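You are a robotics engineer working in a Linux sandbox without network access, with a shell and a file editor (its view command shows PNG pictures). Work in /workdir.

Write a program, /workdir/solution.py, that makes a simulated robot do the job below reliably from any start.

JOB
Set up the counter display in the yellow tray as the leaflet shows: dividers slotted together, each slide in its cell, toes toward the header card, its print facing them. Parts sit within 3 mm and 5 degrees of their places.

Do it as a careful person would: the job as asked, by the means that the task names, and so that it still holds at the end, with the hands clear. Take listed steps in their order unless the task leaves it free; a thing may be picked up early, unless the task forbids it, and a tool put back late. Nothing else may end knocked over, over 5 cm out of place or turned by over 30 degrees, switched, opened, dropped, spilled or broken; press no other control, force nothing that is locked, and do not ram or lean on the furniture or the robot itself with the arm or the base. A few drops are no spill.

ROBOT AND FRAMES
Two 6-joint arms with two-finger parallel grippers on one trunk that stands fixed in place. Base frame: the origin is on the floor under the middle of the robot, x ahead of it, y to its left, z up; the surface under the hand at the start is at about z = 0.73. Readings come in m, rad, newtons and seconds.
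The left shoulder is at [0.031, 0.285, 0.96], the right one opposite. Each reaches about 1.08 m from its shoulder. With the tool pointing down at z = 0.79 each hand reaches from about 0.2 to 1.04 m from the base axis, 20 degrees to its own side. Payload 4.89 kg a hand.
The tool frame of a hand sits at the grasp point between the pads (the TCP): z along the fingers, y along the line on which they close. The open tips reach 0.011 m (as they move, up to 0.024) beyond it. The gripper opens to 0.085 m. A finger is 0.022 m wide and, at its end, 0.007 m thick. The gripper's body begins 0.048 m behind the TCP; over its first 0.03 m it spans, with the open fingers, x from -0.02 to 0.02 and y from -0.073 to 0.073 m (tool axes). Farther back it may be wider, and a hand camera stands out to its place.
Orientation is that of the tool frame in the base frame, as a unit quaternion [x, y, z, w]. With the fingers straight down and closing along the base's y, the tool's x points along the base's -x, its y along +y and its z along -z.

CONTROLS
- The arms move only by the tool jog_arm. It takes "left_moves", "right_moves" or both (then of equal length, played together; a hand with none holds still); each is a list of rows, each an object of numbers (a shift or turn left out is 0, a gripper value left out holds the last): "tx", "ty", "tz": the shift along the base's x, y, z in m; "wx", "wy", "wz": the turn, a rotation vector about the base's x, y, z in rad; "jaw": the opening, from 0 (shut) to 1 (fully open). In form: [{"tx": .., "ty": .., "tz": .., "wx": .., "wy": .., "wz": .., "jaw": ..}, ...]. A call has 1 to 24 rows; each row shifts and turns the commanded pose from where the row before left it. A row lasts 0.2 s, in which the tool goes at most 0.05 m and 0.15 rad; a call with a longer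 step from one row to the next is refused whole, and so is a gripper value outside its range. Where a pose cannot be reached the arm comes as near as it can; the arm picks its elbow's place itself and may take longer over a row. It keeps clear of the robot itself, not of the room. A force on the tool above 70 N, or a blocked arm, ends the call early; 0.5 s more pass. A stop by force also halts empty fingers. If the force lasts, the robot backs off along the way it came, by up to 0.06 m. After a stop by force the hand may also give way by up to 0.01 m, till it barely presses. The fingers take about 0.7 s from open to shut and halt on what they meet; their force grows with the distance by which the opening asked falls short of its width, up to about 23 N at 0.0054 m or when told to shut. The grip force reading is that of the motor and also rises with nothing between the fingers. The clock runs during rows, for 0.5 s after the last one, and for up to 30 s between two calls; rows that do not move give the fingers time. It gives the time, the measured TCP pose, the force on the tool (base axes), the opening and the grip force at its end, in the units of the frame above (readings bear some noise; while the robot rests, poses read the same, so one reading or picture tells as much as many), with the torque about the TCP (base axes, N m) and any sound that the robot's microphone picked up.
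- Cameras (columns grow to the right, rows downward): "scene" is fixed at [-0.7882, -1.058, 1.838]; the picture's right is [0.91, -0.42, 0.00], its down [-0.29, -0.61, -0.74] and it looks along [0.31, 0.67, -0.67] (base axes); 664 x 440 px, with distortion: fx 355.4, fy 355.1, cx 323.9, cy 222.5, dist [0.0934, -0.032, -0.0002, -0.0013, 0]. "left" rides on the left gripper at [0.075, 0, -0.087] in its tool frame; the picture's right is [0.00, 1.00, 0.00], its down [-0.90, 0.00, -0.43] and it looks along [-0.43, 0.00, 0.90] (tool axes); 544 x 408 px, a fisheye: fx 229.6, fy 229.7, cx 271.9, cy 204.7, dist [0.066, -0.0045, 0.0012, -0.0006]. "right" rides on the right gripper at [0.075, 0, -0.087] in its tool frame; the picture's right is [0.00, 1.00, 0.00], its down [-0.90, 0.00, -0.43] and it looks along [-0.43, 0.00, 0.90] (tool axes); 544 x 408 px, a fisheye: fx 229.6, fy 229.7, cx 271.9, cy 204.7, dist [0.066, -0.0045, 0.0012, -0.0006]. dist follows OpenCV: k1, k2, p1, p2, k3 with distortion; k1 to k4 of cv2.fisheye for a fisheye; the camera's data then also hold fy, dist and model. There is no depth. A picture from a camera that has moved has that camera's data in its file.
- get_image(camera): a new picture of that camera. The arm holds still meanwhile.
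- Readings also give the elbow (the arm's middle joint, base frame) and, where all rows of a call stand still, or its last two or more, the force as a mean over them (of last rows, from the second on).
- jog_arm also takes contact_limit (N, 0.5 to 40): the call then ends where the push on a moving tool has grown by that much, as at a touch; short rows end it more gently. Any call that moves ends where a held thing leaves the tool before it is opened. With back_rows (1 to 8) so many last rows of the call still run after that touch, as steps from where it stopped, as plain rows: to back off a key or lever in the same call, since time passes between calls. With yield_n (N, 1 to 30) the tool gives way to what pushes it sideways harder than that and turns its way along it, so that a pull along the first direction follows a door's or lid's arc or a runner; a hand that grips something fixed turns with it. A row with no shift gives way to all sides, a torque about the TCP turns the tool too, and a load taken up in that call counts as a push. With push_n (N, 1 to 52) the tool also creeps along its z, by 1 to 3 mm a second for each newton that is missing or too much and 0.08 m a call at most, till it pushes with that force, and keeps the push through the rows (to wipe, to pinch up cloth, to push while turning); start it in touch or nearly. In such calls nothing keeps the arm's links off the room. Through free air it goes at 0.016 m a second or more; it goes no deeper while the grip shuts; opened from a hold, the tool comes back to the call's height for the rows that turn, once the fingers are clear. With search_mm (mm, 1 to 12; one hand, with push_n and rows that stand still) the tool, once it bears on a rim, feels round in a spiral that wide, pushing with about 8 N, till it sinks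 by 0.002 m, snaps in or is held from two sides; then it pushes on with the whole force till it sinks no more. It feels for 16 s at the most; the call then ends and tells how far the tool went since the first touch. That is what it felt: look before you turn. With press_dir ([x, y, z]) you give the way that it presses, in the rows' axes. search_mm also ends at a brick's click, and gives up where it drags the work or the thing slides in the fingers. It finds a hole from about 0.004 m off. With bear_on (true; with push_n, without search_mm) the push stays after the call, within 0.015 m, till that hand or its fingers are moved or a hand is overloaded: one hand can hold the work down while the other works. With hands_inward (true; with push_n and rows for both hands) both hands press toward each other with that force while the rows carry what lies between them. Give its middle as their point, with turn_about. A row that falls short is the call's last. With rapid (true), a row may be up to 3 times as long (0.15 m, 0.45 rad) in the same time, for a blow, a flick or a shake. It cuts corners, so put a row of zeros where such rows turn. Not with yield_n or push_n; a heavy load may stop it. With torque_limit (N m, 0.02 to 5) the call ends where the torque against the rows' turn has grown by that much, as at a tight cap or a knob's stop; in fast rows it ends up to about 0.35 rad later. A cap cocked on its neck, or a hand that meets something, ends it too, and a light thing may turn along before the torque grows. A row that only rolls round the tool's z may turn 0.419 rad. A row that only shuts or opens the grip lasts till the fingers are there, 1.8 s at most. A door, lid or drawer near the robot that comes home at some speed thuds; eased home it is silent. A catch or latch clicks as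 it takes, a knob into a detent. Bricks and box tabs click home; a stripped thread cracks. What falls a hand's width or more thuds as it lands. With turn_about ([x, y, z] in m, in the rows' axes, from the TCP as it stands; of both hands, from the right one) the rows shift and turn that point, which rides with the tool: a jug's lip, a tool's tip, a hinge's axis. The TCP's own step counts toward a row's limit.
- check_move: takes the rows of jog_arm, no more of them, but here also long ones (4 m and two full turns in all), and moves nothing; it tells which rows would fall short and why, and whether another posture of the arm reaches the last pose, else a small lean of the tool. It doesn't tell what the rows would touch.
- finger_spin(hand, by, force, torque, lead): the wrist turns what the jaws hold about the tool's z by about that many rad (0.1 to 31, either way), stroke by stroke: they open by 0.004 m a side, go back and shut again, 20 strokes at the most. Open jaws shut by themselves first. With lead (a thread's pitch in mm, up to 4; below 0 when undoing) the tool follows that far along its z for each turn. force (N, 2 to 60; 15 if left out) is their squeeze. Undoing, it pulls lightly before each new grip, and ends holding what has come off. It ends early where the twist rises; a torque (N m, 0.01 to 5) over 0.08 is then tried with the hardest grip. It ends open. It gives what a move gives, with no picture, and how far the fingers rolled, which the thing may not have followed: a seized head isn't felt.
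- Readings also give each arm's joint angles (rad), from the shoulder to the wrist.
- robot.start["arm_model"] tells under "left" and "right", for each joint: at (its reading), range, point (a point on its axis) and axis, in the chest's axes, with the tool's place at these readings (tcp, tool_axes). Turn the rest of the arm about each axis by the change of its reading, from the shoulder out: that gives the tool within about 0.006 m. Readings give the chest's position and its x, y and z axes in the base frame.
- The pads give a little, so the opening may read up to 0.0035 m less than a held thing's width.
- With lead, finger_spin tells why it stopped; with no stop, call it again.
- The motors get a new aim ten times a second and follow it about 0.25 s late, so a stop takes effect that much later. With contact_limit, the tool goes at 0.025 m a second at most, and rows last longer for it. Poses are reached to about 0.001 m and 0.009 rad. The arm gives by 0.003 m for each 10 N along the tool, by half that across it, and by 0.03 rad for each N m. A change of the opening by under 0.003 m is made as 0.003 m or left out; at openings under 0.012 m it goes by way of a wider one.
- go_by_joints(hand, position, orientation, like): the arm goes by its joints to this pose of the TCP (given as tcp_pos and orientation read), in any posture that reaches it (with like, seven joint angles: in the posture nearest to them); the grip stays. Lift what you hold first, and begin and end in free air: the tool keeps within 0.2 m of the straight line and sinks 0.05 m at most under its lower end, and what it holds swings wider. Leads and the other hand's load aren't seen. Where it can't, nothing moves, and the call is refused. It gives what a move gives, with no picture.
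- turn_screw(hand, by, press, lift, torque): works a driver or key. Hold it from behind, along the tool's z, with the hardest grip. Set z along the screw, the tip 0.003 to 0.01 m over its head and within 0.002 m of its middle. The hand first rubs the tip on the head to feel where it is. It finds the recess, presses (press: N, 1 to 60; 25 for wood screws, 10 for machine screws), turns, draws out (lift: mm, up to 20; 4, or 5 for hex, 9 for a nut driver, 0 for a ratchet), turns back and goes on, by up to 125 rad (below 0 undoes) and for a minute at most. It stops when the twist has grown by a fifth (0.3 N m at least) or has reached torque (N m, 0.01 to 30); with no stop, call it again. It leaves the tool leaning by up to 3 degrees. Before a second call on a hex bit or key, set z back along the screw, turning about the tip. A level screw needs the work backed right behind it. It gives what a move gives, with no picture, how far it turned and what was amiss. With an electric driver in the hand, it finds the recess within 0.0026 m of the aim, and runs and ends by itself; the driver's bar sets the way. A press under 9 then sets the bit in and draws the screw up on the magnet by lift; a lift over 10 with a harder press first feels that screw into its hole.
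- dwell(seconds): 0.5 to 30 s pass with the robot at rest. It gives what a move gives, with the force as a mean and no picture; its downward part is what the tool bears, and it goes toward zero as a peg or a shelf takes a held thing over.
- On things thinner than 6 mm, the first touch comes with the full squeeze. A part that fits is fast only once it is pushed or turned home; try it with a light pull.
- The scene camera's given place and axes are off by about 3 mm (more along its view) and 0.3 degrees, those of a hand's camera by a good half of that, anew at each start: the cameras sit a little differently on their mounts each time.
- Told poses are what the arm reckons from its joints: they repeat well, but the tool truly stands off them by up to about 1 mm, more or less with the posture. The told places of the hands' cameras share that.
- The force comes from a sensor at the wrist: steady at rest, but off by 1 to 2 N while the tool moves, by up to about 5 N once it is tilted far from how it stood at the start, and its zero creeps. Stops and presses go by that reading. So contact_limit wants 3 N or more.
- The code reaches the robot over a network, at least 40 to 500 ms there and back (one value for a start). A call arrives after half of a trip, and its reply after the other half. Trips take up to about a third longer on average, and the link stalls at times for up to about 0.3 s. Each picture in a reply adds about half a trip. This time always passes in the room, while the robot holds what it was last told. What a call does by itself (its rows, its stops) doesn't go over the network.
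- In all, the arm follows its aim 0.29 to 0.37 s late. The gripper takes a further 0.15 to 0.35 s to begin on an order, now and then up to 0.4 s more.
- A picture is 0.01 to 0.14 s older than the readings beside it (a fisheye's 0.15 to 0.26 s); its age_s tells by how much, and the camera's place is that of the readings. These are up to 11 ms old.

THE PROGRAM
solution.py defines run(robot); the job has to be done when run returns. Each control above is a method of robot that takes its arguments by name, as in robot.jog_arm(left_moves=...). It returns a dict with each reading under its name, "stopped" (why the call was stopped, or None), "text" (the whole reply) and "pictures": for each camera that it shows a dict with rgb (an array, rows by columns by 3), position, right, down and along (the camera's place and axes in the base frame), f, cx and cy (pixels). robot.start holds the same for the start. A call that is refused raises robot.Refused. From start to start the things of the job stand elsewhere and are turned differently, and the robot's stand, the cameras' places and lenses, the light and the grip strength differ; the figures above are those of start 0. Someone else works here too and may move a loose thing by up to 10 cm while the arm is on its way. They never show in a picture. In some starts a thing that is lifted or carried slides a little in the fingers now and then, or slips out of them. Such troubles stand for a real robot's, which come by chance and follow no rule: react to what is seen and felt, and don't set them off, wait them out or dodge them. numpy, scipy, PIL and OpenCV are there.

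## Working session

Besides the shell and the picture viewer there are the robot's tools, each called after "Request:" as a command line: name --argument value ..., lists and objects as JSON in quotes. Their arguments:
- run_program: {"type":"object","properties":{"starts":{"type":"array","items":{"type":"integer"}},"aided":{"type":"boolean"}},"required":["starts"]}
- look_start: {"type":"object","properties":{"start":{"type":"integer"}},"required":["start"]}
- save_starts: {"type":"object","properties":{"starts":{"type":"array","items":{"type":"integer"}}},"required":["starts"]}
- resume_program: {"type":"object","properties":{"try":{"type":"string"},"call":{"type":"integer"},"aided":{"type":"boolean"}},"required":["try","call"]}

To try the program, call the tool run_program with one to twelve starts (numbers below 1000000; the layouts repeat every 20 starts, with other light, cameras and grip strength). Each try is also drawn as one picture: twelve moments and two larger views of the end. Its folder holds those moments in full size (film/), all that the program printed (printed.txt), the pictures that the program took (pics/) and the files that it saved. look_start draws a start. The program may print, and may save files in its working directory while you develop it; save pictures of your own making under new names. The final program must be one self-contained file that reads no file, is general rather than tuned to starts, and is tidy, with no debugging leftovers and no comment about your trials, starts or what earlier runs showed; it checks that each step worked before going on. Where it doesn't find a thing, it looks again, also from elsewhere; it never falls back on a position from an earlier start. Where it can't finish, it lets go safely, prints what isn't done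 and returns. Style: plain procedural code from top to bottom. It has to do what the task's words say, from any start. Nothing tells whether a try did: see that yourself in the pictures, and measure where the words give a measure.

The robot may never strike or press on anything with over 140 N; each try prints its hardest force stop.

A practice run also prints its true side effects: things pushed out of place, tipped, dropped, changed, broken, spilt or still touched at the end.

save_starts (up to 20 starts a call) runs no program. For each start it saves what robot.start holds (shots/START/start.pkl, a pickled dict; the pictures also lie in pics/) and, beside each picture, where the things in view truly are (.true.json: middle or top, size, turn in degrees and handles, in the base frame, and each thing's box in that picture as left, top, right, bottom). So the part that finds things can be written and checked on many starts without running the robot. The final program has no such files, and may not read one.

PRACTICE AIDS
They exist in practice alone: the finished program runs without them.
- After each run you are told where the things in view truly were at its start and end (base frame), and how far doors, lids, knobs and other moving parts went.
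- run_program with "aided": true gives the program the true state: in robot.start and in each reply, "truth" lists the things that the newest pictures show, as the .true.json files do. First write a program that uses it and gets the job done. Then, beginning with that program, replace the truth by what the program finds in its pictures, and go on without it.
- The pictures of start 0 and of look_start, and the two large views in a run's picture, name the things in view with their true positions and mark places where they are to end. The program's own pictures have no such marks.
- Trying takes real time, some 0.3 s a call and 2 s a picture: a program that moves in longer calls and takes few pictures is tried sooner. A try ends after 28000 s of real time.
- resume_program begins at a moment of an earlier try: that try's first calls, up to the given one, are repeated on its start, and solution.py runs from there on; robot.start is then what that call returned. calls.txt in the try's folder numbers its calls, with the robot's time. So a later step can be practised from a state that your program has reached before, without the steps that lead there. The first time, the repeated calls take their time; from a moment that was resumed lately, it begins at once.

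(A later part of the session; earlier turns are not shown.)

View /tmp/z.png

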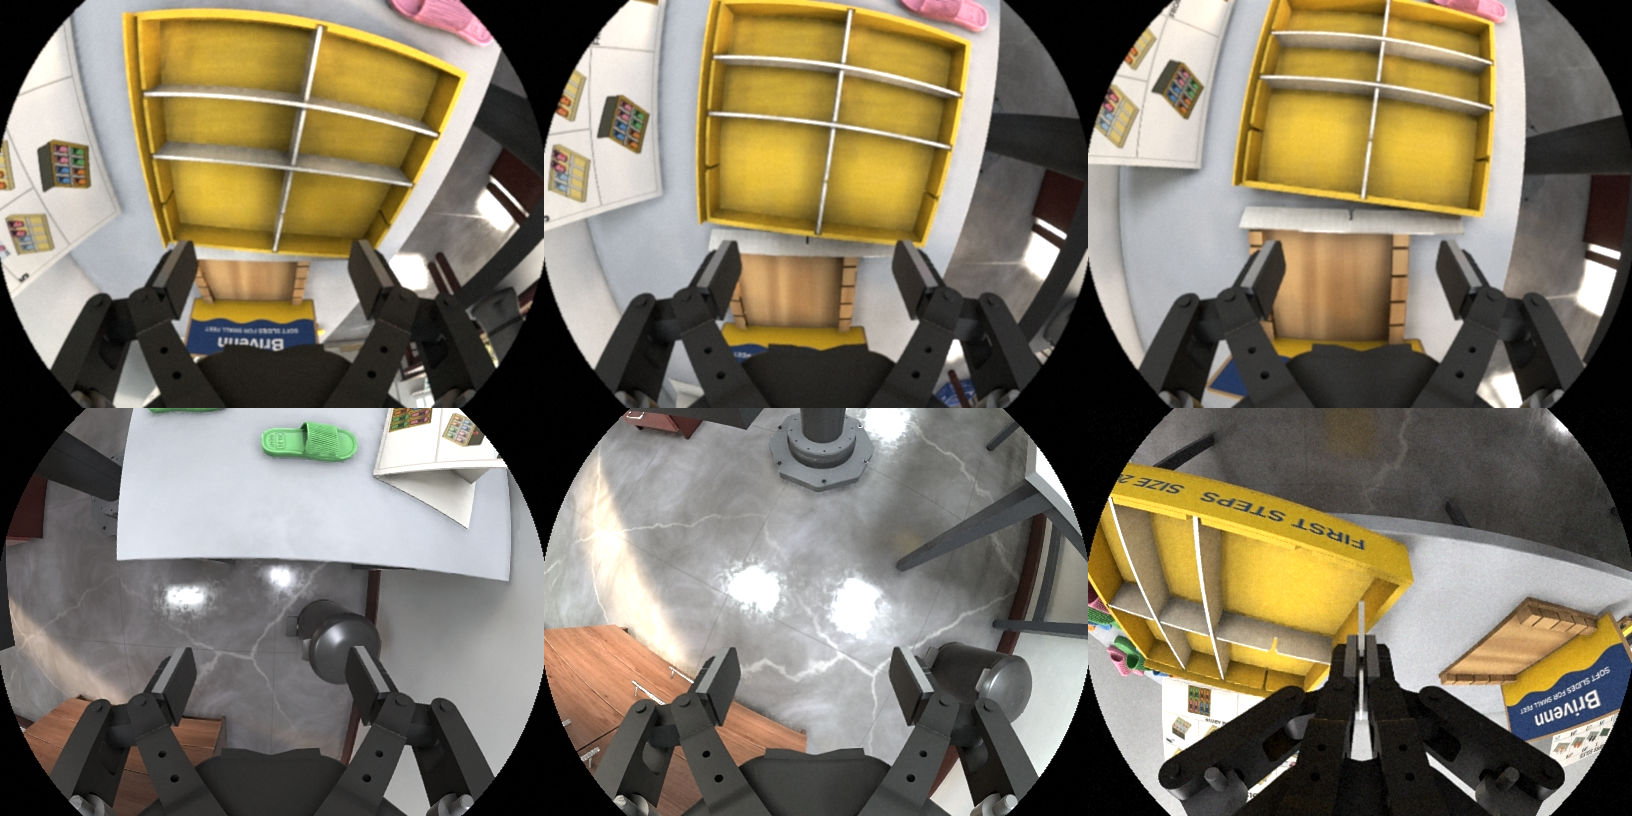

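```bash
cd /workdir && wc -l src/*.py && cat src/a_head.py src/b_vision.py
```

```text
  116 src/a_head.py
  198 src/b_vision.py
  215 src/c_cards.py
  112 src/d_slides.py
  146 src/e_arms.py
   83 src/f_tray.py
  389 src/g_cards.py
  244 src/h_slides.py
   81 src/i_run.py
 1584 total
"""Set up the counter display: four dividers, eight slides and the header card, in the leaflet's order."""
from itertools import product
from types import SimpleNamespace

import cv2
import numpy as np
from scipy.ndimage import label
from scipy.optimize import least_squares
from scipy.spatial.transform import Rotation

# Lengths are in m and angles in degrees. A pose is a 4 x 4 matrix in the base frame.
TABLE = 0.73
X, Y, Z = np.eye(3)
CAMERA = np.array([0.075, 0.0, -0.087])     # a hand's camera in its tool frame
JAW_SPAN = 0.085
SIDE = {"left": 1, "right": -1}
OTHER = {"left": "right", "right": "left"}
TRIES = 8
SPARE = 0.010                               # stretch that an arm keeps in hand

# Tray frame: on the table under the tray's middle, x toward the header slot.
TRAY_X, TRAY_Y = 0.1535, 0.1395
WALL, LINER = 0.003, 0.004
FLOOR, RIM, BACK_RIM = 0.004, 0.040, 0.052
CROSS_X, SLOT_X = -0.002, 0.1485
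CELL_X, CELL_Y = 0.146, 0.067               # pitch of the cells

# Card frames: in the middle of the lower edge, x along the card. The header's print faces -y.
CARD, SLOT = 0.003, 0.004
DIVIDER_HIGH, HEADER_HIGH = 0.034, 0.135
LENGTH = {"cross": 0.272, "long": 0.296, "header": 0.270}
HIGH = {"cross": DIVIDER_HIGH, "long": DIVIDER_HIGH, "header": HEADER_HIGH}
NOTCHES = {"cross": (-CELL_Y, 0, CELL_Y), "long": (0,), "header": ()}      # x of the slots cut into each card
NOTCH_Z = {"cross": 0.024, "long": 0.009, "header": 0.0}

# Stand frame: on the table under the stand's middle, x along its cards, y toward the header.
STAND_X, STAND_Y, STAND_BASE, STAND_RAIL = 0.105, 0.096, 0.008, 0.022
STAND_END = ((STAND_X, STAND_RAIL), (0.110, STAND_BASE), (0.110, 0.0))     # x and z of its end's corners
STAND_SLOTS, HEADER_SLOT = (-0.076, -0.038, 0.0, 0.038), 0.076

# Slide frame: under the middle of the sole, x toward the toes.
STRAP, STRAP_LONG = 0.0135, 0.0476          # x of the strap's middle, and its length
SLIDE_OPEN, SLIDE_SHUT = 0.066, 0.031
CARRY = 0.062                               # height of a carried slide above its place
# For each colour: its hues, and the mix of red, green and blue that sets it off from grey and yellow.
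HUES = {"blue": (190, 230), "pink": (315, 355), "orange": (15, 38), "green": (95, 150)}
TINT = {"blue": (-1, 0, 1), "pink": (1, -1.5, 0.5), "orange": (1.3, -1.4, 0.1), "green": (-0.8, 1.1, -0.3)}
# The pen strokes (mm; right, down, right, down ...) of the word on a slide's heel.
WORDS = {"left": ((-9.4, -2.7, -9.4, 2.7, -6.0, 2.7), (-0.9, -2.7, -4.1, -2.7, -4.1, 2.7, -0.9, 2.7), (-4.1, 0, -1.1, 0),
                  (4.6, -2.7, 1.4, -2.7, 1.4, 2.7), (1.4, 0, 4.4, 0), (5.8, -2.7, 10.2, -2.7), (8.0, -2.7, 8.0, 2.7)),
         "right": ((-10.1, 1.9, -10.1, -2.4, -8.2, -2.4, -7.6, -1.3, -8.3, -0.2, -10.1, -0.2), (-8.5, -0.2, -7.3, 1.9),
                   (-5.6, -2.4, -5.6, 1.9), (-0.6, -2.2, -2.6, -2.4, -3.8, -1.1, -3.8, 0.8, -2.6, 1.9, -0.6, 1.7, -0.6, 0),
                   (1.3, -2.4, 1.3, 1.9), (1.3, -0.3, 4.4, -0.3), (4.4, -2.4, 4.4, 1.9), (6.1, -2.4, 10.0, -2.4),
                   (8.1, -2.4, 8.1, 1.9))}
YELLOW, BROWN, WHITE, LIGHT, ANY = (0.5, 0.5, -1), (1, 0, -1), (0, 0, 1), (0.5, 0.5, 0), (0, 0, 0)


class Trouble(Exception):
    """A step that could not be done."""


# ---------------------------------------------------------------- poses

def pose(at=(0, 0, 0), yaw=0.0, pitch=0.0, roll=0.0):
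    matrix = np.eye(4)
    matrix[:3, :3] = Rotation.from_euler("ZYX", [yaw, pitch, roll], degrees=True).as_matrix()
    matrix[:3, 3] = at
    return matrix


HEADER_PLACE = pose((SLOT_X, 0, FLOOR), -90)        # in the tray's frame
PASSING = pose((0.55, 0.05, TABLE + 0.28), 45)      # a card passes between the hands along this frame's x


def step_pose(step):
    """The pose given by a shift and a rotation vector (rad)."""
    matrix = np.eye(4)
    matrix[:3, :3] = Rotation.from_rotvec(step[3:]).as_matrix()
    matrix[:3, 3] = step[:3]
    return matrix


def tool(at, yaw=0.0, lean=0.0):
    """A tool pose: fingers down, closing along y, camera toward -x; lean brings the wrist toward -x."""
    return pose(at, yaw) @ pose(pitch=180 - lean)


def shifted(frame, by):
    return pose(by) @ frame


def inverse(frame):
    return np.linalg.inv(frame)


def placed(frame, points):
    return np.asarray(points, float) @ frame[:3, :3].T + frame[:3, 3]


def yaw_of(frame):
    return np.degrees(np.arctan2(frame[1, 0], frame[0, 0]))


def tilt_of(frame):
    return np.degrees(np.arccos(np.clip(frame[2, 2], -1, 1)))


def gap(one, other):
    """Distance and angle between two poses."""
    turn = Rotation.from_matrix(one[:3, :3].T @ other[:3, :3]).magnitude()
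    return np.linalg.norm(one[:3, 3] - other[:3, 3]), np.degrees(turn)


def wrapped(angle):
    return (angle + 180) % 360 - 180


# ---------------------------------------------------------------- pictures

def make_view(picture, mount):
    """A picture with its camera pose, a white balance and a mask of the pixels that show the room."""
    told = np.eye(4)
    told[:3, :3] = np.column_stack([picture["right"], picture["down"], picture["along"]])
    told[:3, :3] = Rotation.from_matrix(told[:3, :3]).as_matrix()
    told[:3, 3] = picture["position"]
    rgb = np.asarray(picture["rgb"], np.float32)
    smooth = cv2.GaussianBlur(rgb, (0, 0), 1.0)
    high, low = smooth.max(2), smooth.min(2)
    bright = np.percentile(high, 90)
    grey = (high - low < 0.2 * high) & (high > 0.5 * bright) & (high < 250)
    white = np.median(smooth[grey], axis=0) if grey.sum() > 500 else np.ones(3, np.float32)
    dark = np.uint8((high < 0.3 * bright) & (high - low < 0.1 * bright))
    dark = cv2.morphologyEx(dark, cv2.MORPH_OPEN, np.ones((5, 5), np.uint8))
    return {"rgb": rgb * (white.mean() / white / bright).astype(np.float32), "told": told,
            "pose": told @ step_pose(mount), "clear": 1 - cv2.dilate(dark, np.ones((9, 9), np.uint8)),
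            "focal": np.array([picture["f"], picture["fy"]]), "centre": np.array([picture["cx"], picture["cy"]]),
            "lens": np.asarray(picture["dist"], float)}


def project(view, points):
    local = (np.asarray(points, float) - view["pose"][:3, 3]) @ view["pose"][:3, :3]
    radius = np.hypot(local[..., 0], local[..., 1]) + 1e-12
    angle = np.arctan2(radius, local[..., 2])
    bent = angle * np.polyval(np.r_[view["lens"][::-1], 1.0], np.minimum(angle, 1.5) ** 2)
    return view["centre"] + view["focal"] * local[..., :2] * (bent / radius)[..., None]


def sample(image, pixels):
    """The image's values at an array of pixels; 0 outside."""
    grid = np.asarray(pixels, np.float32).reshape(len(pixels), -1, 2)
    values = cv2.remap(image, grid, None, cv2.INTER_NEAREST if image.dtype == np.uint8 else cv2.INTER_LINEAR)
    return values.reshape(pixels.shape[:-1] + image.shape[2:])


def plan_view(view, frame, half_x, half_y, cell):
    """The picture as it falls on the xy plane of a frame (rows along x), its mask, and the points."""
    x, y = np.meshgrid(np.arange(-half_x, half_x + cell / 2, cell), np.arange(-half_y, half_y + cell / 2, cell),
                       indexing="ij")
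    points = placed(frame, np.stack([x, y, np.zeros_like(x)], -1))
    pixels = project(view, points)
    return sample(view["rgb"], pixels), sample(view["clear"], pixels) > 0, points


def hue_and_saturation(rgb):
    hsv = cv2.cvtColor(cv2.GaussianBlur(rgb, (0, 0), 0.8), cv2.COLOR_RGB2HSV)
    return hsv[..., 0], hsv[..., 1]


def blobs(mask, least):
    """The connected parts of a mask that have at least so many cells, largest first."""
    count, labels, stats, _ = cv2.connectedComponentsWithStats(mask.astype(np.uint8))
    order = sorted(range(1, count), key=lambda k: -stats[k, cv2.CC_STAT_AREA])
    return [labels == k for k in order if stats[k, cv2.CC_STAT_AREA] >= least]


# ---------------------------------------------------------------- fitting models to edges
# A model is an array of edge points; each has its place, the edge's direction, the direction
# toward its brighter side, and the mix of red, green and blue in which that side is brighter
# (with the mix ANY, every change of colour counts).

def edge(start, end, toward, mix, spacing=0.006):
    start, end = np.array(start, float), np.array(end, float)
    length = np.linalg.norm(end - start)
    count = max(1, int(length / spacing))
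    return np.array([[start + (end - start) * (k + 0.5) / count, (end - start) / length, toward, mix]
                     for k in range(count)], float)


def find_edges(view, frame, model, reach):
    """Searches across each model edge. Gives the pixel found, the normal there, its contrast, and
    whether the place is in sight at all."""
    points = placed(frame, model[:, 0])
    pixels = project(view, points)
    along = project(view, points + 1e-3 * model[:, 1] @ frame[:3, :3].T) - pixels
    along /= np.linalg.norm(along, axis=1, keepdims=True) + 1e-12
    across = along[:, ::-1] * [1, -1]
    toward = project(view, points + 1e-3 * model[:, 2] @ frame[:3, :3].T) - pixels
    across *= np.sign(np.sum(across * toward, axis=1, keepdims=True))
    offsets = np.arange(-reach - 1.5, reach + 1.51, 0.25)
    grid = (pixels[:, None, None] + offsets[:, None, None] * across[:, None, None]
            + np.arange(-2, 3)[:, None] * along[:, None, None])
    profile = sample(view["rgb"], grid).mean(axis=2)
    change, middle = profile[:, 6:] - profile[:, :-6], offsets[3:-3]
    rise = np.where(model[:, 3].any(axis=1, keepdims=True), np.einsum("nsc,nc->ns", change, model[:, 3]),
                    np.linalg.norm(change, axis=2) / 2)
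    peak = np.zeros(rise.shape, bool)
    peak[:, 3:-3] = (rise[:, 3:-3] >= rise[:, 2:-4]) & (rise[:, 3:-3] > rise[:, 4:-2])
    best = np.clip(np.argmax(np.where(peak, rise, 0) / (1 + (middle / reach) ** 2), axis=1), 3, len(middle) - 4)
    rows = np.arange(len(model))
    before, top, after = rise[rows, best - 3], rise[rows, best], rise[rows, best + 3]
    offset = middle[best] + np.clip(0.375 * (after - before) / np.maximum(2 * top - before - after, 1e-6), -0.4, 0.4)
    found = pixels + offset[:, None] * across
    in_sight = sample(view["clear"], pixels[:, None] + np.array([-2.0, 2.0])[:, None] * across[:, None]).all(axis=1)
    return found, across, np.where(peak[rows, best] & in_sight, top, 0), in_sight


def agreement(view, frame, model):
    """The share of a model's visible edge points that lie on an edge in the picture."""
    model = model(view, frame) if callable(model) else model
    found, across, contrast, in_sight = find_edges(view, frame, model, 2)
    miss = np.sum((project(view, placed(frame, model[:, 0])) - found) * across, axis=1)
    return np.sum((np.abs(miss) < 1.2) & (contrast > 0.025)) / max(in_sight.sum(), 25)


def fit(arrange, spread, reaches):
    """Finds the parameters (zero at first, with this spread) for which the models lie on the pictures' edges.
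    arrange(parameters) lists (view, frame, model); a model may be a function of view and frame."""
    spread = np.asarray(spread, float)
    scaled = np.zeros(len(spread))
    for reach in reaches:
        scene = arrange(scaled * spread)
        models = [model(view, frame) if callable(model) else model for view, frame, model in scene]
        finds = [find_edges(view, frame, model, reach) for (view, frame, _), model in zip(scene, models)]
        weight = np.clip((np.concatenate([found[2] for found in finds]) - 0.015) / 0.06, 0, 1)

        def cost(values):
            miss = np.concatenate([np.sum((project(view, placed(frame, model[:, 0])) - found[0]) * found[1], axis=1)
                                   for (view, frame, _), model, found in zip(arrange(values * spread), models, finds)])
            return np.r_[weight * np.sign(miss) * np.sqrt(np.log1p((miss / max(0.4, reach / 5)) ** 2)), values]

        scaled = least_squares(cost, scaled, max_nfev=25, xtol=1e-5, ftol=1e-5).x
    return scaled * spread


def fit_pose(views, frame, model, spread, reaches=(6, 4, 2, 2)):
    """Fits one model; gives its pose and agreement. The spread holds shifts and turns in its frame; 0 fixes one."""
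    spread = np.r_[spread[:3], np.radians(spread[3:])]
    free = np.eye(6)[spread > 0]
    values = fit(lambda v: [(view, frame @ step_pose(v @ free), model) for view in views], spread[spread > 0], reaches)
    frame = frame @ step_pose(values @ free)
    return frame, np.mean([agreement(view, frame, model) for view in views])


def best_of(fits):
    return max(fits, key=lambda found: found[1], default=(None, 0))


def flat(shift, turn):
    """The spread of a thing that lies on a level surface."""
    return np.array([shift, shift, 0, 0, 0, turn])


# ---------------------------------------------------------------- the tray

def tray_model(view, frame):
    """The tray's outline as a camera sees it, and the inner edges of its rim."""
    x, y, _ = placed(inverse(frame), view["pose"][:3, 3])
    inner_y, inner_front, inner_back = TRAY_Y - WALL - LINER, WALL + LINER - TRAY_X, TRAY_X - WALL - 2 * LINER
    edges = [edge((TRAY_X - WALL, -0.134, BACK_RIM), (TRAY_X - WALL, 0.134, BACK_RIM), X, LIGHT)]
    for side in (1, -1):
        z = 0.0007 if side * y > TRAY_Y else RIM
        edges.append(edge((-0.148, side * TRAY_Y, z), (0.135, side * TRAY_Y, z), -side * Y, YELLOW))
        z = 0.0007 if side * x > TRAY_X else BACK_RIM if side > 0 else RIM
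        edges.append(edge((side * TRAY_X, -0.134, z), (side * TRAY_X, 0.134, z), -side * X, YELLOW))
        for a, b in ((-0.142, -0.012), (0.008, 0.138)):
            edges.append(edge((a, side * inner_y, RIM), (b, side * inner_y, RIM), side * Y, LIGHT))
        for a, b in ((0.01 * side, 0.058 * side), (0.076 * side, 0.128 * side)):
            edges.append(edge((inner_front, a, RIM), (inner_front, b, RIM), -X, LIGHT))
            edges.append(edge((inner_back, a, RIM), (inner_back, b, RIM), X, LIGHT))
    return np.concatenate(edges)


def fit_tray(view, guess, reaches=(6, 4, 2, 2)):
    """The tray's pose near a guess, and the lesser agreement of its lengthwise and its crosswise edges."""
    tray, _ = fit_pose([view], guess, tray_model, flat(0.01, 3), reaches)
    model = tray_model(view, tray)
    lengthwise = np.abs(model[:, 1, 0]) > 0.5
    return tray, min(agreement(view, tray, model[lengthwise]), agreement(view, tray, model[~lengthwise]))


def search_tray(view):
    """The tray's pose from a picture that shows all or most of it, or None."""
    cell = 0.003
    rgb, clear, points = plan_view(view, pose((0.7, 0.0, TABLE + RIM)), 0.45, 0.6, cell)
    hue, saturation = hue_and_saturation(rgb)
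    yellow = ((hue > 39) & (hue < 68) & (saturation > 0.3) & clear).astype(np.uint8)
    yellow = cv2.morphologyEx(yellow, cv2.MORPH_CLOSE, np.ones((7, 7), np.uint8))
    for blob in blobs(yellow, 0.02 / cell ** 2)[:1]:
        middle, _, angle = cv2.minAreaRect(points[blob][:, :2].astype(np.float32))
        fits = [fit_tray(view, pose((*middle, TABLE), angle + turn), (14, 8, 4, 2)) for turn in (0, 90, 180, 270)]
        tray, share = best_of(fits)
        if share > 0.55:
            return tray
    return None


def fit_mount(views, tray):
    """How a camera really sits on its hand, from pictures of the tray taken with the hand turned about."""
    def arrange(values):
        frame = tray @ pose((values[0], values[1], 0), values[2])
        return [(dict(view, pose=view["told"] @ step_pose(values[3:])), frame, tray_model) for view in views]

    values = fit(arrange, [0.01, 0.01, 3] + [0.002] * 3 + [0.003] * 3, (12, 8, 4, 2, 2))
    return values[3:], arrange(values)[0][1], min(agreement(*part) for part in arrange(values))
```

```bash
cd /workdir && cat src/c_cards.py src/d_slides.py
```

```text
# ---------------------------------------------------------------- the cards and their stand

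def top_model(half, y=0.0, z=DIVIDER_HIGH):
    """The white upper edge of a divider."""
    return np.concatenate([edge((-half, y + side * CARD / 2, z), (half, y + side * CARD / 2, z), -side * Y, WHITE)
                           for side in (1, -1)])


def print_model():
    """The border of the blue field in the header card's print; its lower edge is a wave."""
    y, half, top = -CARD / 2, 0.129, 0.1307
    wave = [(x, y, 0.0524 + 0.0054 * np.cos((x - 0.0222) / 0.0137)) for x in np.linspace(-0.125, 0.125, 51)]
    edges = [edge(a, b, -Z, YELLOW) for a, b in zip(wave, wave[1:])]
    edges += [edge((side * half, y, 0.06), (side * half, y, top - 0.003), side * X, BROWN, 0.003) for side in (1, -1)]
    return np.concatenate([*edges, edge((0.004 - half, y, top), (half - 0.004, y, top), Z, BROWN)])


def card_model(kind):
    """The outline that a card and its slots, or its print, show to a camera."""
    half, high = LENGTH[kind] / 2, HIGH[kind]

    def outline(view, frame):
        camera = placed(inverse(frame), view["pose"][:3, 3])
        if kind == "header" and camera[1] < -0.04:
            return print_model()
        near = np.sign(camera[1]) * CARD / 2
        edges = []
        for z, out in ((0, -1), (high, 1)):
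            y = -near if (camera[2] - z) * out > 0 else near
            edges.append(edge((0.004 - half, y, z), (half - 0.004, y, z), -out * Z, ANY))
        for end in (half, -half):
            y = -near if (camera[0] - end) * end > 0 else near
            edges.append(edge((end, y, 0.003), (end, y, high - 0.003), -X * np.sign(end), ANY, 0.003))
        low, top = NOTCH_Z[kind] - 0.0055, NOTCH_Z[kind] + 0.0055
        for slot in NOTCHES[kind]:
            for side in (1, -1):
                x = slot + side * SLOT / 2
                y = -near if (camera[0] - x) * side < 0 else near
                edges.append(edge((x, y, low), (x, y, top), -side * X, YELLOW, 0.002))
        return np.concatenate(edges)

    return outline


def stand_model(slots):
    """The stand with dividers in these slots."""
    tops = [top_model(0.1, y, STAND_BASE + DIVIDER_HIGH) for y in slots]

    def outline(view, frame):
        x, y, z = placed(inverse(frame), view["pose"][:3, 3])
        low = 0 if y < -STAND_Y else STAND_BASE
        edges = [edge((-0.08, -STAND_Y, low), (0.08, -STAND_Y, low), Y, BROWN, 0.004)]
        for side in (1, -1):
            out, high = max(STAND_END, key=lambda corner: (corner[0] - side * x) / (z - corner[1]))
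            edges += [edge((side * out, slot + 0.01, high), (side * out, slot + 0.028, high), -side * X, BROWN, 0.003)
                      for slot in STAND_SLOTS]
        return np.concatenate(edges + tops)

    return outline


def print_colour(rgb):
    """Where a picture has the dark blue of the header card's print."""
    hue, saturation = hue_and_saturation(rgb)
    return (hue > 205) & (hue < 245) & (saturation > 0.3) & (rgb[..., 1] < 0.5)


def shows_print(view, header):
    """Whether the print of the header card is seen at this place."""
    rgb, clear, _ = plan_view(view, header @ pose((0, 0, 0.09), roll=90), 0.12, 0.025, 0.002)
    in_front = placed(inverse(header), view["pose"][:3, 3])[1] < 0
    return in_front and np.sum(print_colour(rgb) & clear) > 0.3 * max(clear.sum(), 600)


def in_stand(slot):
    return pose((0, slot, STAND_BASE))


def search_stand(view, slots):
    """The pose of the stand, with the header card and with dividers in these slots, or None."""
    cell, size = 0.004, 81
    below = view["pose"][:2, 3] + 0.2 * view["pose"][:2, 2]
    rgb, clear, points = plan_view(view, pose((*below, TABLE + STAND_BASE + DIVIDER_HIGH)), 0.4, 0.4, cell)
    hue, saturation = hue_and_saturation(plan_view(view, pose((*below, TABLE + STAND_RAIL)), 0.4, 0.4, cell)[0])
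    brown = np.float32((hue > 15) & (hue < 42) & (saturation > 0.25) & (saturation < 0.7) & clear)
    ridge = cv2.morphologyEx(rgb[..., 2], cv2.MORPH_TOPHAT, np.ones((5, 5), np.uint8))
    ridge = cv2.GaussianBlur(np.clip(ridge / 0.2, 0, 1) * cv2.dilate(brown, np.ones((7, 7), np.uint8)), (0, 0), 0.8)
    x, y = (np.indices((size, size)) - size // 2) * cell
    guesses = []
    for yaw in range(0, 180, 4):
        along, across, _ = np.moveaxis(placed(pose(yaw=-yaw), np.dstack([x, y, 0 * x])), -1, 0)
        inside = (np.abs(along) < STAND_X) & (np.abs(across) < 0.085)
        around = (np.abs(along) < 0.13) & (np.abs(across) < 0.11) & ~inside
        filled = cv2.filter2D(brown, -1, np.float32(inside / inside.sum() - 0.5 * around / around.sum()))
        for turn in (1, -1):
            lines = (np.abs(along) < 0.09) & (np.abs(turn * across[..., None] - slots) < cell * 0.7).any(axis=-1)
            score = filled + cv2.filter2D(ridge, -1, np.float32(lines / max(lines.sum(), 1)))
            best = np.unravel_index(np.argmax(score), score.shape)
            guesses.append((score[best], yaw + 90 - 90 * turn, *points[best][:2]))
    starts = [pose((x, y, TABLE), yaw) @ pose(slip * Y) for _, yaw, x, y in sorted(guesses)
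              for slip in (0, 0.015, -0.038, 0.038)]
    starts = [start for start in starts if shows_print(view, start @ in_stand(HEADER_SLOT))][-40:]
    frame, share = best_of(fit_pose([view], start, stand_model(slots), flat(0.015, 4), (10, 6, 3, 2))
                           for start in starts)
    return frame if share > 0.65 else None


def notch_depth(view, card):
    """How much darker a divider's upper edge is where the three-slot one has its outer slots."""
    spots = np.array([[(side * CELL_Y + x, 0, DIVIDER_HIGH) for x in (-0.018, -0.001, 0.001, 0.018)]
                      for side in (1, -1)])
    white = sample(view["rgb"], project(view, placed(card, spots)))[..., 2]
    return np.mean(white[:, [0, 3]]) - np.mean(white[:, [1, 2]])


def seated(view, kind, place):
    """Whether a card is seen standing at this place, at its full depth."""
    if kind == "header":
        card, share = fit_pose([view], place, card_model(kind), [0.002, 0, 0.005, 1, 2, 0])
        return share > 0.6 and np.abs(card - place)[:3, 3].max() < 0.003 and abs(card[2, 0]) < 0.02
    far = -np.sign(placed(inverse(place), view["pose"][:3, 3])[1]) * CARD / 2
    lifts = np.arange(-20, 21) * 0.0005
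    for side in (1, -1):
        spots = [[(side * x, far, DIVIDER_HIGH + lift) for x in np.linspace(0.02, 0.11, 30)] for lift in lifts]
        rgb = sample(view["rgb"], project(view, placed(place, spots)))
        yellow = np.median(rgb @ YELLOW / (rgb @ LIGHT + 0.01), axis=1)
        rise = yellow[8:] - yellow[:-8]
        if rise.max() < 0.15 or not -0.002 < lifts[4 + np.argmax(rise)] < 0.004:
            return False
    return True


def upside_evidence(view, kind, card):
    """How clearly a picture shows the card's slots, or its print, where this pose has them."""
    toward = placed(inverse(card), view["pose"][:3, 3]) - HIGH[kind] / 2 * Z
    square_on = toward[1] / np.linalg.norm(toward)
    if kind == "header":
        rgb = plan_view(view, card @ pose(HIGH[kind] / 2 * Z, roll=90), 0.12, 0.06, 0.002)[0]
        return square_on * (0.15 - print_colour(rgb).mean())
    x, z = np.meshgrid(np.arange(-10, 11) * 0.001, NOTCH_Z[kind] + np.arange(-4, 5) * 0.001)
    depths = []
    for notch in NOTCHES[kind]:
        spots = np.dstack([notch + x, 0 * x + np.sign(square_on) * CARD / 2, z])
        row = sample(view["rgb"], project(view, placed(card, spots))).mean(axis=0)
        depths.append(np.linalg.norm(row[7:-7] - (row[1:8] + row[13:-1]) / 2, axis=1).max())
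    return abs(square_on) * np.mean(depths)


def right_way_up(views, kind, card):
    """The card's pose, turned over about its length if the pictures say so. In doubt its upper edge is the top."""
    return max((card, card @ pose(HIGH[kind] * Z, roll=180)),
               key=lambda way: 0.02 * way[2, 2] + np.mean([upside_evidence(view, kind, way) for view in views]))


def card_masks(view, kind):
    """How near each pixel is to an edge, and whether it has a colour of this card's faces."""
    smooth = np.uint8(np.clip(200 * cv2.GaussianBlur(view["rgb"], (0, 0), 0.8), 0, 255))
    distance = cv2.distanceTransform(255 - cv2.Canny(smooth, 18, 36), cv2.DIST_L2, 3)
    hue, saturation = hue_and_saturation(view["rgb"])
    warm = (hue > 22) & (hue < 44)
    face = (saturation < 0.2) | warm & (saturation < 0.45)
    if kind == "header":
        face = print_colour(view["rgb"]) | warm & (saturation > 0.2) & (saturation < 0.62)
    return np.float32(np.dstack([np.exp(-distance ** 2 / 4), face]) * view["clear"][..., None])


def search_card(views, kind, near, others):
    """The pose of a fallen card that lies, however rolled, roughly along the x of a frame on the table; or None.
    Straight lines that all pictures show are tried as one of its long edges. The other cards are passed over."""
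    masks = [card_masks(view, kind) for view in views]

    def shown(points):
        return np.mean([sample(mask, project(view, points)) for view, mask in zip(views, masks)], axis=0)

    def edge_points(x):
        y, z = np.meshgrid(np.arange(-0.22, 0.22, 0.001), np.arange(0, 0.16, 0.001))
        points = placed(near, np.dstack([0 * y + x, y, z]))
        score = cv2.GaussianBlur(shown(points)[..., 0], (0, 0), 0.8)
        peak = score == cv2.dilate(score, np.ones((7, 5), np.uint8))
        return points[peak][np.argsort(-score[peak])[:90]]

    ends = [np.concatenate([edge_points(side * x) for x in (0.05, 0.09)]) for side in (-1, 1)]
    starts, stops = np.repeat(ends[0], len(ends[1]), axis=0), np.tile(ends[1], (len(ends[0]), 1))
    ways = (stops - starts) / np.linalg.norm(stops - starts, axis=1, keepdims=True)
    middles = starts + ways * np.sum((near[:3, 3] - starts) * ways, axis=1, keepdims=True)
    middles, ways = middles[ways @ near[:3, 0] > 0.8], ways[ways @ near[:3, 0] > 0.8]
    lines = middles[:, None] + np.linspace(-0.11, 0.11, 15)[:, None] * ways[:, None]
    score = shown(lines)[..., 0].mean(axis=1)
    guesses = []
    for _ in range(60):
        best = np.argmax(score)
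        score[np.abs(lines - lines[best]).max(axis=(1, 2)) < 0.005] = 0
        yaw, pitch = np.degrees([np.arctan2(ways[best, 1], ways[best, 0]), -np.arcsin(ways[best, 2])])
        frames = [pose(middles[best], yaw, pitch, roll) for roll in np.arange(0, 360, 0.1 / HIGH[kind])]
        spots = [(x, 0, part * HIGH[kind]) for part in (0, 1, 0.3, 0.7) for x in np.linspace(-0.24, 0.24, 81)]
        seen = shown(np.array([placed(frame, spots) for frame in frames])).reshape(len(frames), 4, 81, 2)
        along = seen[:, :2, :, 0].sum(axis=1) + (seen[:, 2:, :, 1] - seen[:, 2:, :, 0] / 2).sum(axis=1)
        total = cv2.blur(along, (int(LENGTH[kind] / 0.006) | 1, 1), borderType=cv2.BORDER_CONSTANT)
        roll, x = np.unravel_index(np.argmax(total), total.shape)
        guesses.append((total[roll, x], frames[roll] @ pose(spots[x])))

    def borrowed(card):
        """How many of a card's long edges are those of other cards."""
        rims = placed(card, [[(x, 0, z) for x in (-0.1, 0.1)] for z in (0, HIGH[kind])])
        local = [placed(inverse(other), rims) for other in others]
        return np.sum(np.any([np.abs(rim[..., 1]).max(axis=1) < 0.006 for rim in local], axis=0))

    guesses = [card for _, card in sorted(guesses, key=lambda guess: -guess[0]) if borrowed(card) < 2]
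    spread = [0.01, 0.003, 0.003, 6, 1, 1]
    fits = [fit_pose(views, right_way_up(views, kind, card), card_model(kind), spread, (8, 4, 3, 2))
            for card in guesses[:8]]
    card, share = best_of((card, share - 0.2 * borrowed(card) ** 2) for card, share in fits)
    return right_way_up(views, kind, card) if share > 0.55 else None


# ---------------------------------------------------------------- the slides

def slide_parts():
    """The corners of three convex bodies that make up a slide: heel, forefoot and strap."""
    along = np.array([-67, -66, -63.5, -59, -53, -45, -25, -10, 5, 20, 35, 46, 54, 60, 64, 66.2, 67]) / 1000
    half = np.array([0, 7.4, 13.2, 16.8, 19.1, 19.8, 19.6, 20.3, 23.9, 25.5, 25.8, 24.2, 21.2, 17.2, 12.5, 5.3, 0])
    sole = np.array([(x * shrink, side * y * shrink, z) for x, y in zip(along, half / 1000) for side in (1, -1)
                     for z, shrink in ((0.0005, 0.94), (0.006, 1.0), (0.015, 1.01))])
    strap = [(x, wide * np.cos(a), 0.014 + (top - 0.014) * np.sin(a) ** 0.62)
             for x, wide, top in ((-0.0106, 0.022, 0.043), (0.0135, 0.0245, 0.036), (0.037, 0.026, 0.0265))
             for a in np.linspace(0, 3.14, 13)]
    return [sole[sole[:, 0] < -0.005], sole[sole[:, 0] > -0.015], np.array(strap)]


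def slide_model(colour, squash=1.0):
    """The outline that a slide of this colour shows to a camera; a grip on the strap squashes it lengthwise."""
    parts = [(part - STRAP * X) * (squash, 1, 1) + STRAP * X for part in slide_parts()]

    def outline(view, frame):
        pixels = [project(view, placed(frame, part)).astype(np.float32) for part in parts]
        orders = [cv2.convexHull(corners, returnPoints=False)[:, 0] for corners in pixels]
        edges = []
        for k, (part, order) in enumerate(zip(parts, orders)):
            for a, b in zip(part[order], part[np.roll(order, 1)]):
                if np.linalg.norm(a - b) > 1e-4:
                    inward = part.mean(axis=0) - (a + b) / 2
                    edges += [(k, point) for point in edge(a, b, inward / np.linalg.norm(inward), TINT[colour], 0.004)]
        spots = project(view, placed(frame, [point[0] for _, point in edges]))
        return np.array([point for (k, point), spot in zip(edges, spots.tolist())
                         if all(cv2.pointPolygonTest(pixels[j][orders[j]], spot, True) < -0.2
                                for j in range(len(parts)) if j != k)])

    return outline


def fit_slide(view, guess, colour, reaches=(8, 5, 3, 2)):
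    return fit_pose([view], guess, slide_model(colour), flat(0.01, 8), reaches)


def fit_either_way(view, guess, colour):
    """As fit_slide, where it is not known which end is the heel."""
    return best_of(fit_slide(view, guess @ pose(yaw=turn), colour) for turn in (0, 180))


def colour_mask(rgb, colour):
    hue, saturation = hue_and_saturation(rgb)
    return np.uint8((hue > HUES[colour][0]) & (hue < HUES[colour][1]) & (saturation > 0.22))


def search_slides(view, colour):
    """The poses of the slides of this colour that stand on the table or on the tray's floor."""
    cell = 0.003
    rgb, clear, points = plan_view(view, pose((0.7, -0.1, TABLE + 0.02)), 0.45, 0.7, cell)
    mask = cv2.morphologyEx(colour_mask(rgb, colour) * clear, cv2.MORPH_OPEN, np.ones((3, 3), np.uint8))
    groups = []
    for blob in blobs(mask, 0.003 / cell ** 2):
        spots = points[blob][:, :2]
        if len(spots) < 0.011 / cell ** 2:
            groups.append(spots)
        elif len(spots) < 0.022 / cell ** 2:
            offsets = (spots - spots.mean(axis=0)) @ np.linalg.eigh(np.cov(spots.T))[1]
            groups += [spots[side * offset > 0] for offset in offsets.T for side in (1, -1)]
    fits = []
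    for spots in groups:
        axis = np.linalg.eigh(np.cov(spots.T))[1][:, 1]
        guess = pose((*spots.mean(axis=0), TABLE), np.degrees(np.arctan2(axis[1], axis[0])))
        fits.append(fit_either_way(view, guess, colour))
    return [slide for slide, share in sorted(fits, key=lambda found: -found[1]) if share > 0.6]


def search_stray(views, colour, near, others):
    """The pose, however tilted, of the highest slide that these pictures show near a point, or None.
    The space that has its colour in all pictures, less that of the other slides, tells where to start."""
    across, up = np.arange(-0.16, 0.16, 0.004), np.arange(0, 0.12, 0.004)
    grid = np.stack(np.meshgrid(across, across, up, indexing="ij"), -1) + (near[0], near[1], TABLE)
    solid = np.all([sample(colour_mask(view["rgb"], colour), project(view, grid)) for view in views], axis=0)
    for other in others:
        x, y, z = np.moveaxis(placed(inverse(other), grid), -1, 0)
        solid &= (np.abs(x) > 0.07) | (np.abs(y) > 0.03) | (z > np.where(x < -0.02, 0.03, 0.045))
    labels, count = label(solid)
    bodies = [grid[labels == k + 1] for k in range(count) if np.sum(labels == k + 1) > 300]
    found = []
    for body in sorted(bodies, key=lambda body: np.linalg.norm((body.mean(axis=0) - near)[:2]))[:3]:
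        axis = np.linalg.eigh(np.cov(body.T))[1][:, 2]
        yaw, pitch = np.degrees([np.arctan2(axis[1], axis[0]), -np.arcsin(axis[2])])
        starts = [pose(body.mean(axis=0), yaw, pitch, roll) @ pose(yaw=turn) @ pose((-0.003, 0, -0.016))
                  for roll in range(0, 360, 45) for turn in (0, 180)]
        fits = [fit_pose(views, start, slide_model(colour), [0.01] * 3 + [25, 10, 10], (12, 7, 4)) for start in starts]
        slide, share = fit_pose(views, best_of(fits)[0], slide_model(colour), [0.005] * 3 + [10, 5, 5])
        if share > 0.65 and all(gap(slide, other)[0] > 0.012 for other in others):
            found.append(slide)
    return max(found, key=lambda slide: placed(slide, 0.016 * Z)[2], default=None)


def word_scores(view, slide):
    """How well each foot's word matches the print on a slide's heel."""
    cell = 0.00025
    grey = plan_view(view, slide @ pose((-0.053, 0, 0.015), 180), 0.0065, 0.0135, cell)[0].mean(axis=2)

    def relief(image):
        return cv2.GaussianBlur(image, (0, 0), 1.5) - cv2.GaussianBlur(image, (0, 0), 6)

    scores = {}
    for foot, strokes in WORDS.items():
        ink = np.zeros(grey.shape, np.uint8)
        lines = [np.int32(16 * (np.reshape(stroke, (-1, 2)) / 1000 + (0.0135, 0.0065)) / cell) for stroke in strokes]
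        cv2.polylines(ink, lines, False, 255, 4, cv2.LINE_AA, 4)
        word = relief(-cv2.GaussianBlur(np.float32(ink), (0, 0), 1.5))[10:-10, 12:-12]
        scores[foot] = cv2.matchTemplate(relief(grey), word, cv2.TM_CCOEFF_NORMED).max()
    return scores
```

```bash
cd /workdir && cat src/e_arms.py src/f_tray.py
```

```text
# ---------------------------------------------------------------- moving and looking
# The work's state w holds the robot, its newest readings and what has been found.

def note(w, reply):
    for hand in SIDE:
        w.at[hand] = pose(reply[hand + "_tcp_pos"])
        w.at[hand][:3, :3] = Rotation.from_quat(reply[hand + "_orientation"]).as_matrix()
        w.width[hand] = reply[hand + "_grip_width"]
        if w.holds[hand] and hand == w.hand:
            w.spot = w.at[hand] @ inverse(w.grip)
        w.holds[hand] = w.width[hand] > 0.001 and reply[hand + "_finger_force"] > 2


def jog(w, hand, steps, opening=None, **options):
    """Plays steps (shift and rotation vector) and lets the arm settle. Tells why it stopped early, if it did."""
    rows = [dict(zip(("tx", "ty", "tz", "wx", "wy", "wz"), map(float, step))) for step in steps]
    rows += [{"tz": 0.0} for _ in range(2)]
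    if opening is not None:
        rows[0]["jaw"] = float(opening / JAW_SPAN)
    for first in range(0, len(rows), 24):
        reply = w.robot.jog_arm(**{hand + "_moves": rows[first:first + 24]}, **options)
        note(w, reply)
        if reply["stopped"]:
            return reply["stopped"]
    return None


def heading(frame):
    """The yaw of a tool pose."""
    return np.degrees(np.arctan2(-frame[0, 1], frame[1, 1]))


def between(start, end, part):
    """A tool pose part of the way to another; the yaw never passes the wrist's dead end at 180 degrees."""
    spin = heading(end) - heading(start) if min(tilt_of(start), tilt_of(end)) > 110 else 0
    rest = Rotation.from_matrix((pose(yaw=-spin) @ end @ inverse(start))[:3, :3]).as_rotvec()
    frame = pose(yaw=spin * part) @ step_pose(np.r_[0, 0, 0, rest * part]) @ start
    frame[:3, 3] = start[:3, 3] + part * (end[:3, 3] - start[:3, 3])
    return frame


def steps_to(start, end, pace):
    """Even steps between two tool poses."""
    turn = np.radians(2 * gap(start, between(start, end, 0.5))[1])
    count = int(max(gap(start, end)[0] / pace, turn / min(0.13, pace * 5))) + 1
    frames = [between(start, end, part) for part in np.linspace(0, 1, count + 1)]
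    return [np.r_[after[:3, 3] - before[:3, 3], Rotation.from_matrix((after @ inverse(before))[:3, :3]).as_rotvec()]
            for before, after in zip(frames, frames[1:])]


def move(w, hand, *targets, pace=0.04, opening=None, **options):
    """Moves the tool through these poses; it is a trouble if it does not get there."""
    route = [w.at[hand], *targets]
    steps = [step for start, end in zip(route, route[1:]) for step in steps_to(start, end, pace)]
    stopped = jog(w, hand, steps, opening, **options)
    distance, angle = gap(w.at[hand], targets[-1])
    if stopped or distance > 0.005 or angle > 2:
        raise Trouble(f"the {hand} hand did not get to its place ({stopped or 'out of reach'})")


def feel(w, hand, target, force=4, pace=0.004):
    """Moves the tool gently toward a pose until it touches. Gives the distance that is left."""
    jog(w, hand, steps_to(w.at[hand], target, pace), contact_limit=force)
    return gap(w.at[hand], target)[0]


def set_jaws(w, hand, opening):
    jog(w, hand, [np.zeros(6)], opening)


def grasp(w, hand, opening, widths):
    """Shuts the fingers to this opening, and checks that they hold something within these widths."""
    before = w.width[hand]
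    for _ in range(2):
        stopped = jog(w, hand, [np.zeros(6)], opening)
        if not stopped and w.holds[hand] and widths[0] < w.width[hand] < widths[1]:
            return
    set_jaws(w, hand, before)
    raise Trouble(f"the {hand} fingers did not get hold")


def let_go(w, hand, opening, lift=0.04):
    set_jaws(w, hand, opening)
    move(w, hand, shifted(w.at[hand], lift * Z), pace=0.02)


def slack(hand, target):
    """How much farther the arm could stretch than it must for this tool pose."""
    wrist = target[:3, 3] - 0.242 * target[:3, 2] - (0.06, 0.42 * SIDE[hand], 0.96)
    azimuth = np.arctan2(wrist[1], wrist[0]) + SIDE[hand] * np.arcsin(0.127 / max(np.hypot(*wrist[:2]), 0.2))
    ahead = np.array([np.cos(azimuth), np.sin(azimuth), 0])
    link = np.cross(target[:3, 2], np.cross(Z, ahead))
    joint = wrist - 0.1 * link / np.linalg.norm(link)
    return 0.817 - np.hypot(joint @ ahead, joint[2])


def within_reach(hand, target):
    """The pose itself, or one nearer to the arm if it is too far away."""
    toward = np.array([0.06 - target[0, 3], 0.42 * SIDE[hand] - target[1, 3], 0])
    while slack(hand, target) < SPARE:
        target = shifted(target, 0.005 * toward / np.linalg.norm(toward))
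    return target


def raised(frame, height):
    return shifted(frame, max(0, height - frame[2, 3]) * Z)


def travel(w, hand, target, height=TABLE + 0.19, **options):
    """Goes up to this height, across, and down to the target."""
    start, end = raised(w.at[hand], height), raised(target, height)
    parts = np.linspace(0, 1, 2 + int(abs(heading(end) - heading(start)) / 30))
    clear = [raised(w.at[hand], min(height, w.at[hand][2, 3] + 0.06))]
    move(w, hand, *clear, *[within_reach(hand, between(start, end, part)) for part in parts], target, **options)


def park(w, hand):
    place = tool((0.45, 0.45 * SIDE[hand], TABLE + 0.27))
    if gap(w.at[hand], place)[0] > 0.01:
        travel(w, hand, place)


def camera_at(at, yaw=0.0, lean=0.0):
    """The tool pose that puts the hand's camera at this point."""
    return tool(at, yaw, lean) @ pose(-CAMERA)


def look(w, hand):
    return make_view(w.robot.get_image(camera=hand)["pictures"][hand], w.mount[hand])


def look_from(w, hand, target, height=TABLE + 0.19):
    travel(w, hand, within_reach(hand, target), height, opening=None if w.holds[hand] else JAW_SPAN)
    return look(w, hand)


def facing(frame):
    """The frame, turned half round if need be so that its x points away from the robot."""
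    return frame if frame[0, 0] >= 0 else frame @ pose(yaw=180)


def camera_over(frame, at, yaw=0.0, lean=0.0):
    """As camera_at, but relative to a thing's frame as the robot faces it."""
    return facing(frame) @ camera_at(at, yaw, lean)


# ---------------------------------------------------------------- finding and shifting the tray

def find_tray(w, hand):
    for x, y in ((0.6, 0.05), (0.7, 0.12), (0.55, -0.05)):
        tray = search_tray(look_from(w, hand, camera_at((x, y, TABLE + 0.4))))
        if tray is not None:
            w.tray = tray
            return
    raise Trouble("the tray was not found")


def see_tray(w, view):
    tray, share = fit_tray(view, w.tray)
    if share < 0.33:
        raise Trouble("the tray is not where it was")
    w.tray = tray


def look_at_tray(w):
    """Measures the tray from above with the left camera, and gives the picture."""
    park(w, "right")
    view = look_from(w, "left", camera_over(w.tray, (0, 0, 0.33), 0, -20))
    see_tray(w, view)
    return view


def calibrate(w, hand):
    """Finds how this hand's camera sits on its mount."""
    park(w, OTHER[hand])
    if w.tray is None:
        find_tray(w, hand)
    places = (((-0.03, 0, 0.30), 0, -10), ((0, -0.03, 0.29), 90, -10),
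              ((-0.22, 0, 0.22), 0, 25), ((0, 0.03, 0.29), -90, -10))
    views = [look_from(w, hand, camera_over(w.tray, *place)) for place in places]
    mount, tray, share = fit_mount(views, w.tray)
    if share < 0.65:
        raise Trouble("the pictures of the tray do not agree")
    w.mount[hand], w.tray = mount, tray


def shove_tray(w, distance):
    """Slides the tray away from the robot, or toward it, with two fingertips on its near wall."""
    inside = TRAY_X - WALL - (LINER if w.tray[0, 0] > 0 else 2 * LINER)
    touch = tool((0.011 - inside, 0, 0.031)) if distance < 0 else tool((-TRAY_X - 0.0147, 0, 0.031), lean=25)
    start = shifted(touch, -0.012 * np.sign(distance) * X)
    look_at_tray(w)
    front = facing(w.tray)
    travel(w, "left", front @ shifted(start, 0.035 * Z), pace=0.03)
    if feel(w, "left", front @ start) > 0.004:
        raise Trouble("the fingers met something beside the tray's wall")
    feel(w, "left", front @ shifted(touch, distance * X), 12, 0.003)
    w.tray = shifted(w.tray, front[:3, 0] * (front[:3, 0] @ (w.at["left"] - front @ touch)[:3, 3]))
    w.shoved += distance
    clear = shifted(w.at["left"], front[:3, 0] * -0.008 * np.sign(distance))
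    move(w, "left", clear, shifted(clear, 0.04 * Z), pace=0.01)
    look_at_tray(w)


def all_in_reach(tray):
    header = tray @ HEADER_PLACE
    cells = [tray @ cell_of(colour, foot) for colour in HUES for foot in SIDE]
    return header_grip([header]) is not None and slide_grip(cells) is not None


def draw_tray_near(w):
    """Draws the tray toward the robot if an arm would not reach all its places."""
    for _ in range(3):
        toward = -facing(w.tray)[:3, 0]
        pulls = [pull for pull in np.arange(0, 0.13, 0.003)
                 if all_in_reach(shifted(w.tray, (pull - 0.006) * toward))]
        if not pulls:
            break
        if pulls[0] == 0:
            return
        shove_tray(w, -pulls[0] - 0.006)
    raise Trouble("the tray is out of reach")


def put_tray_back(w):
    if w.shoved < -0.02:
        shove_tray(w, -w.shoved)
```

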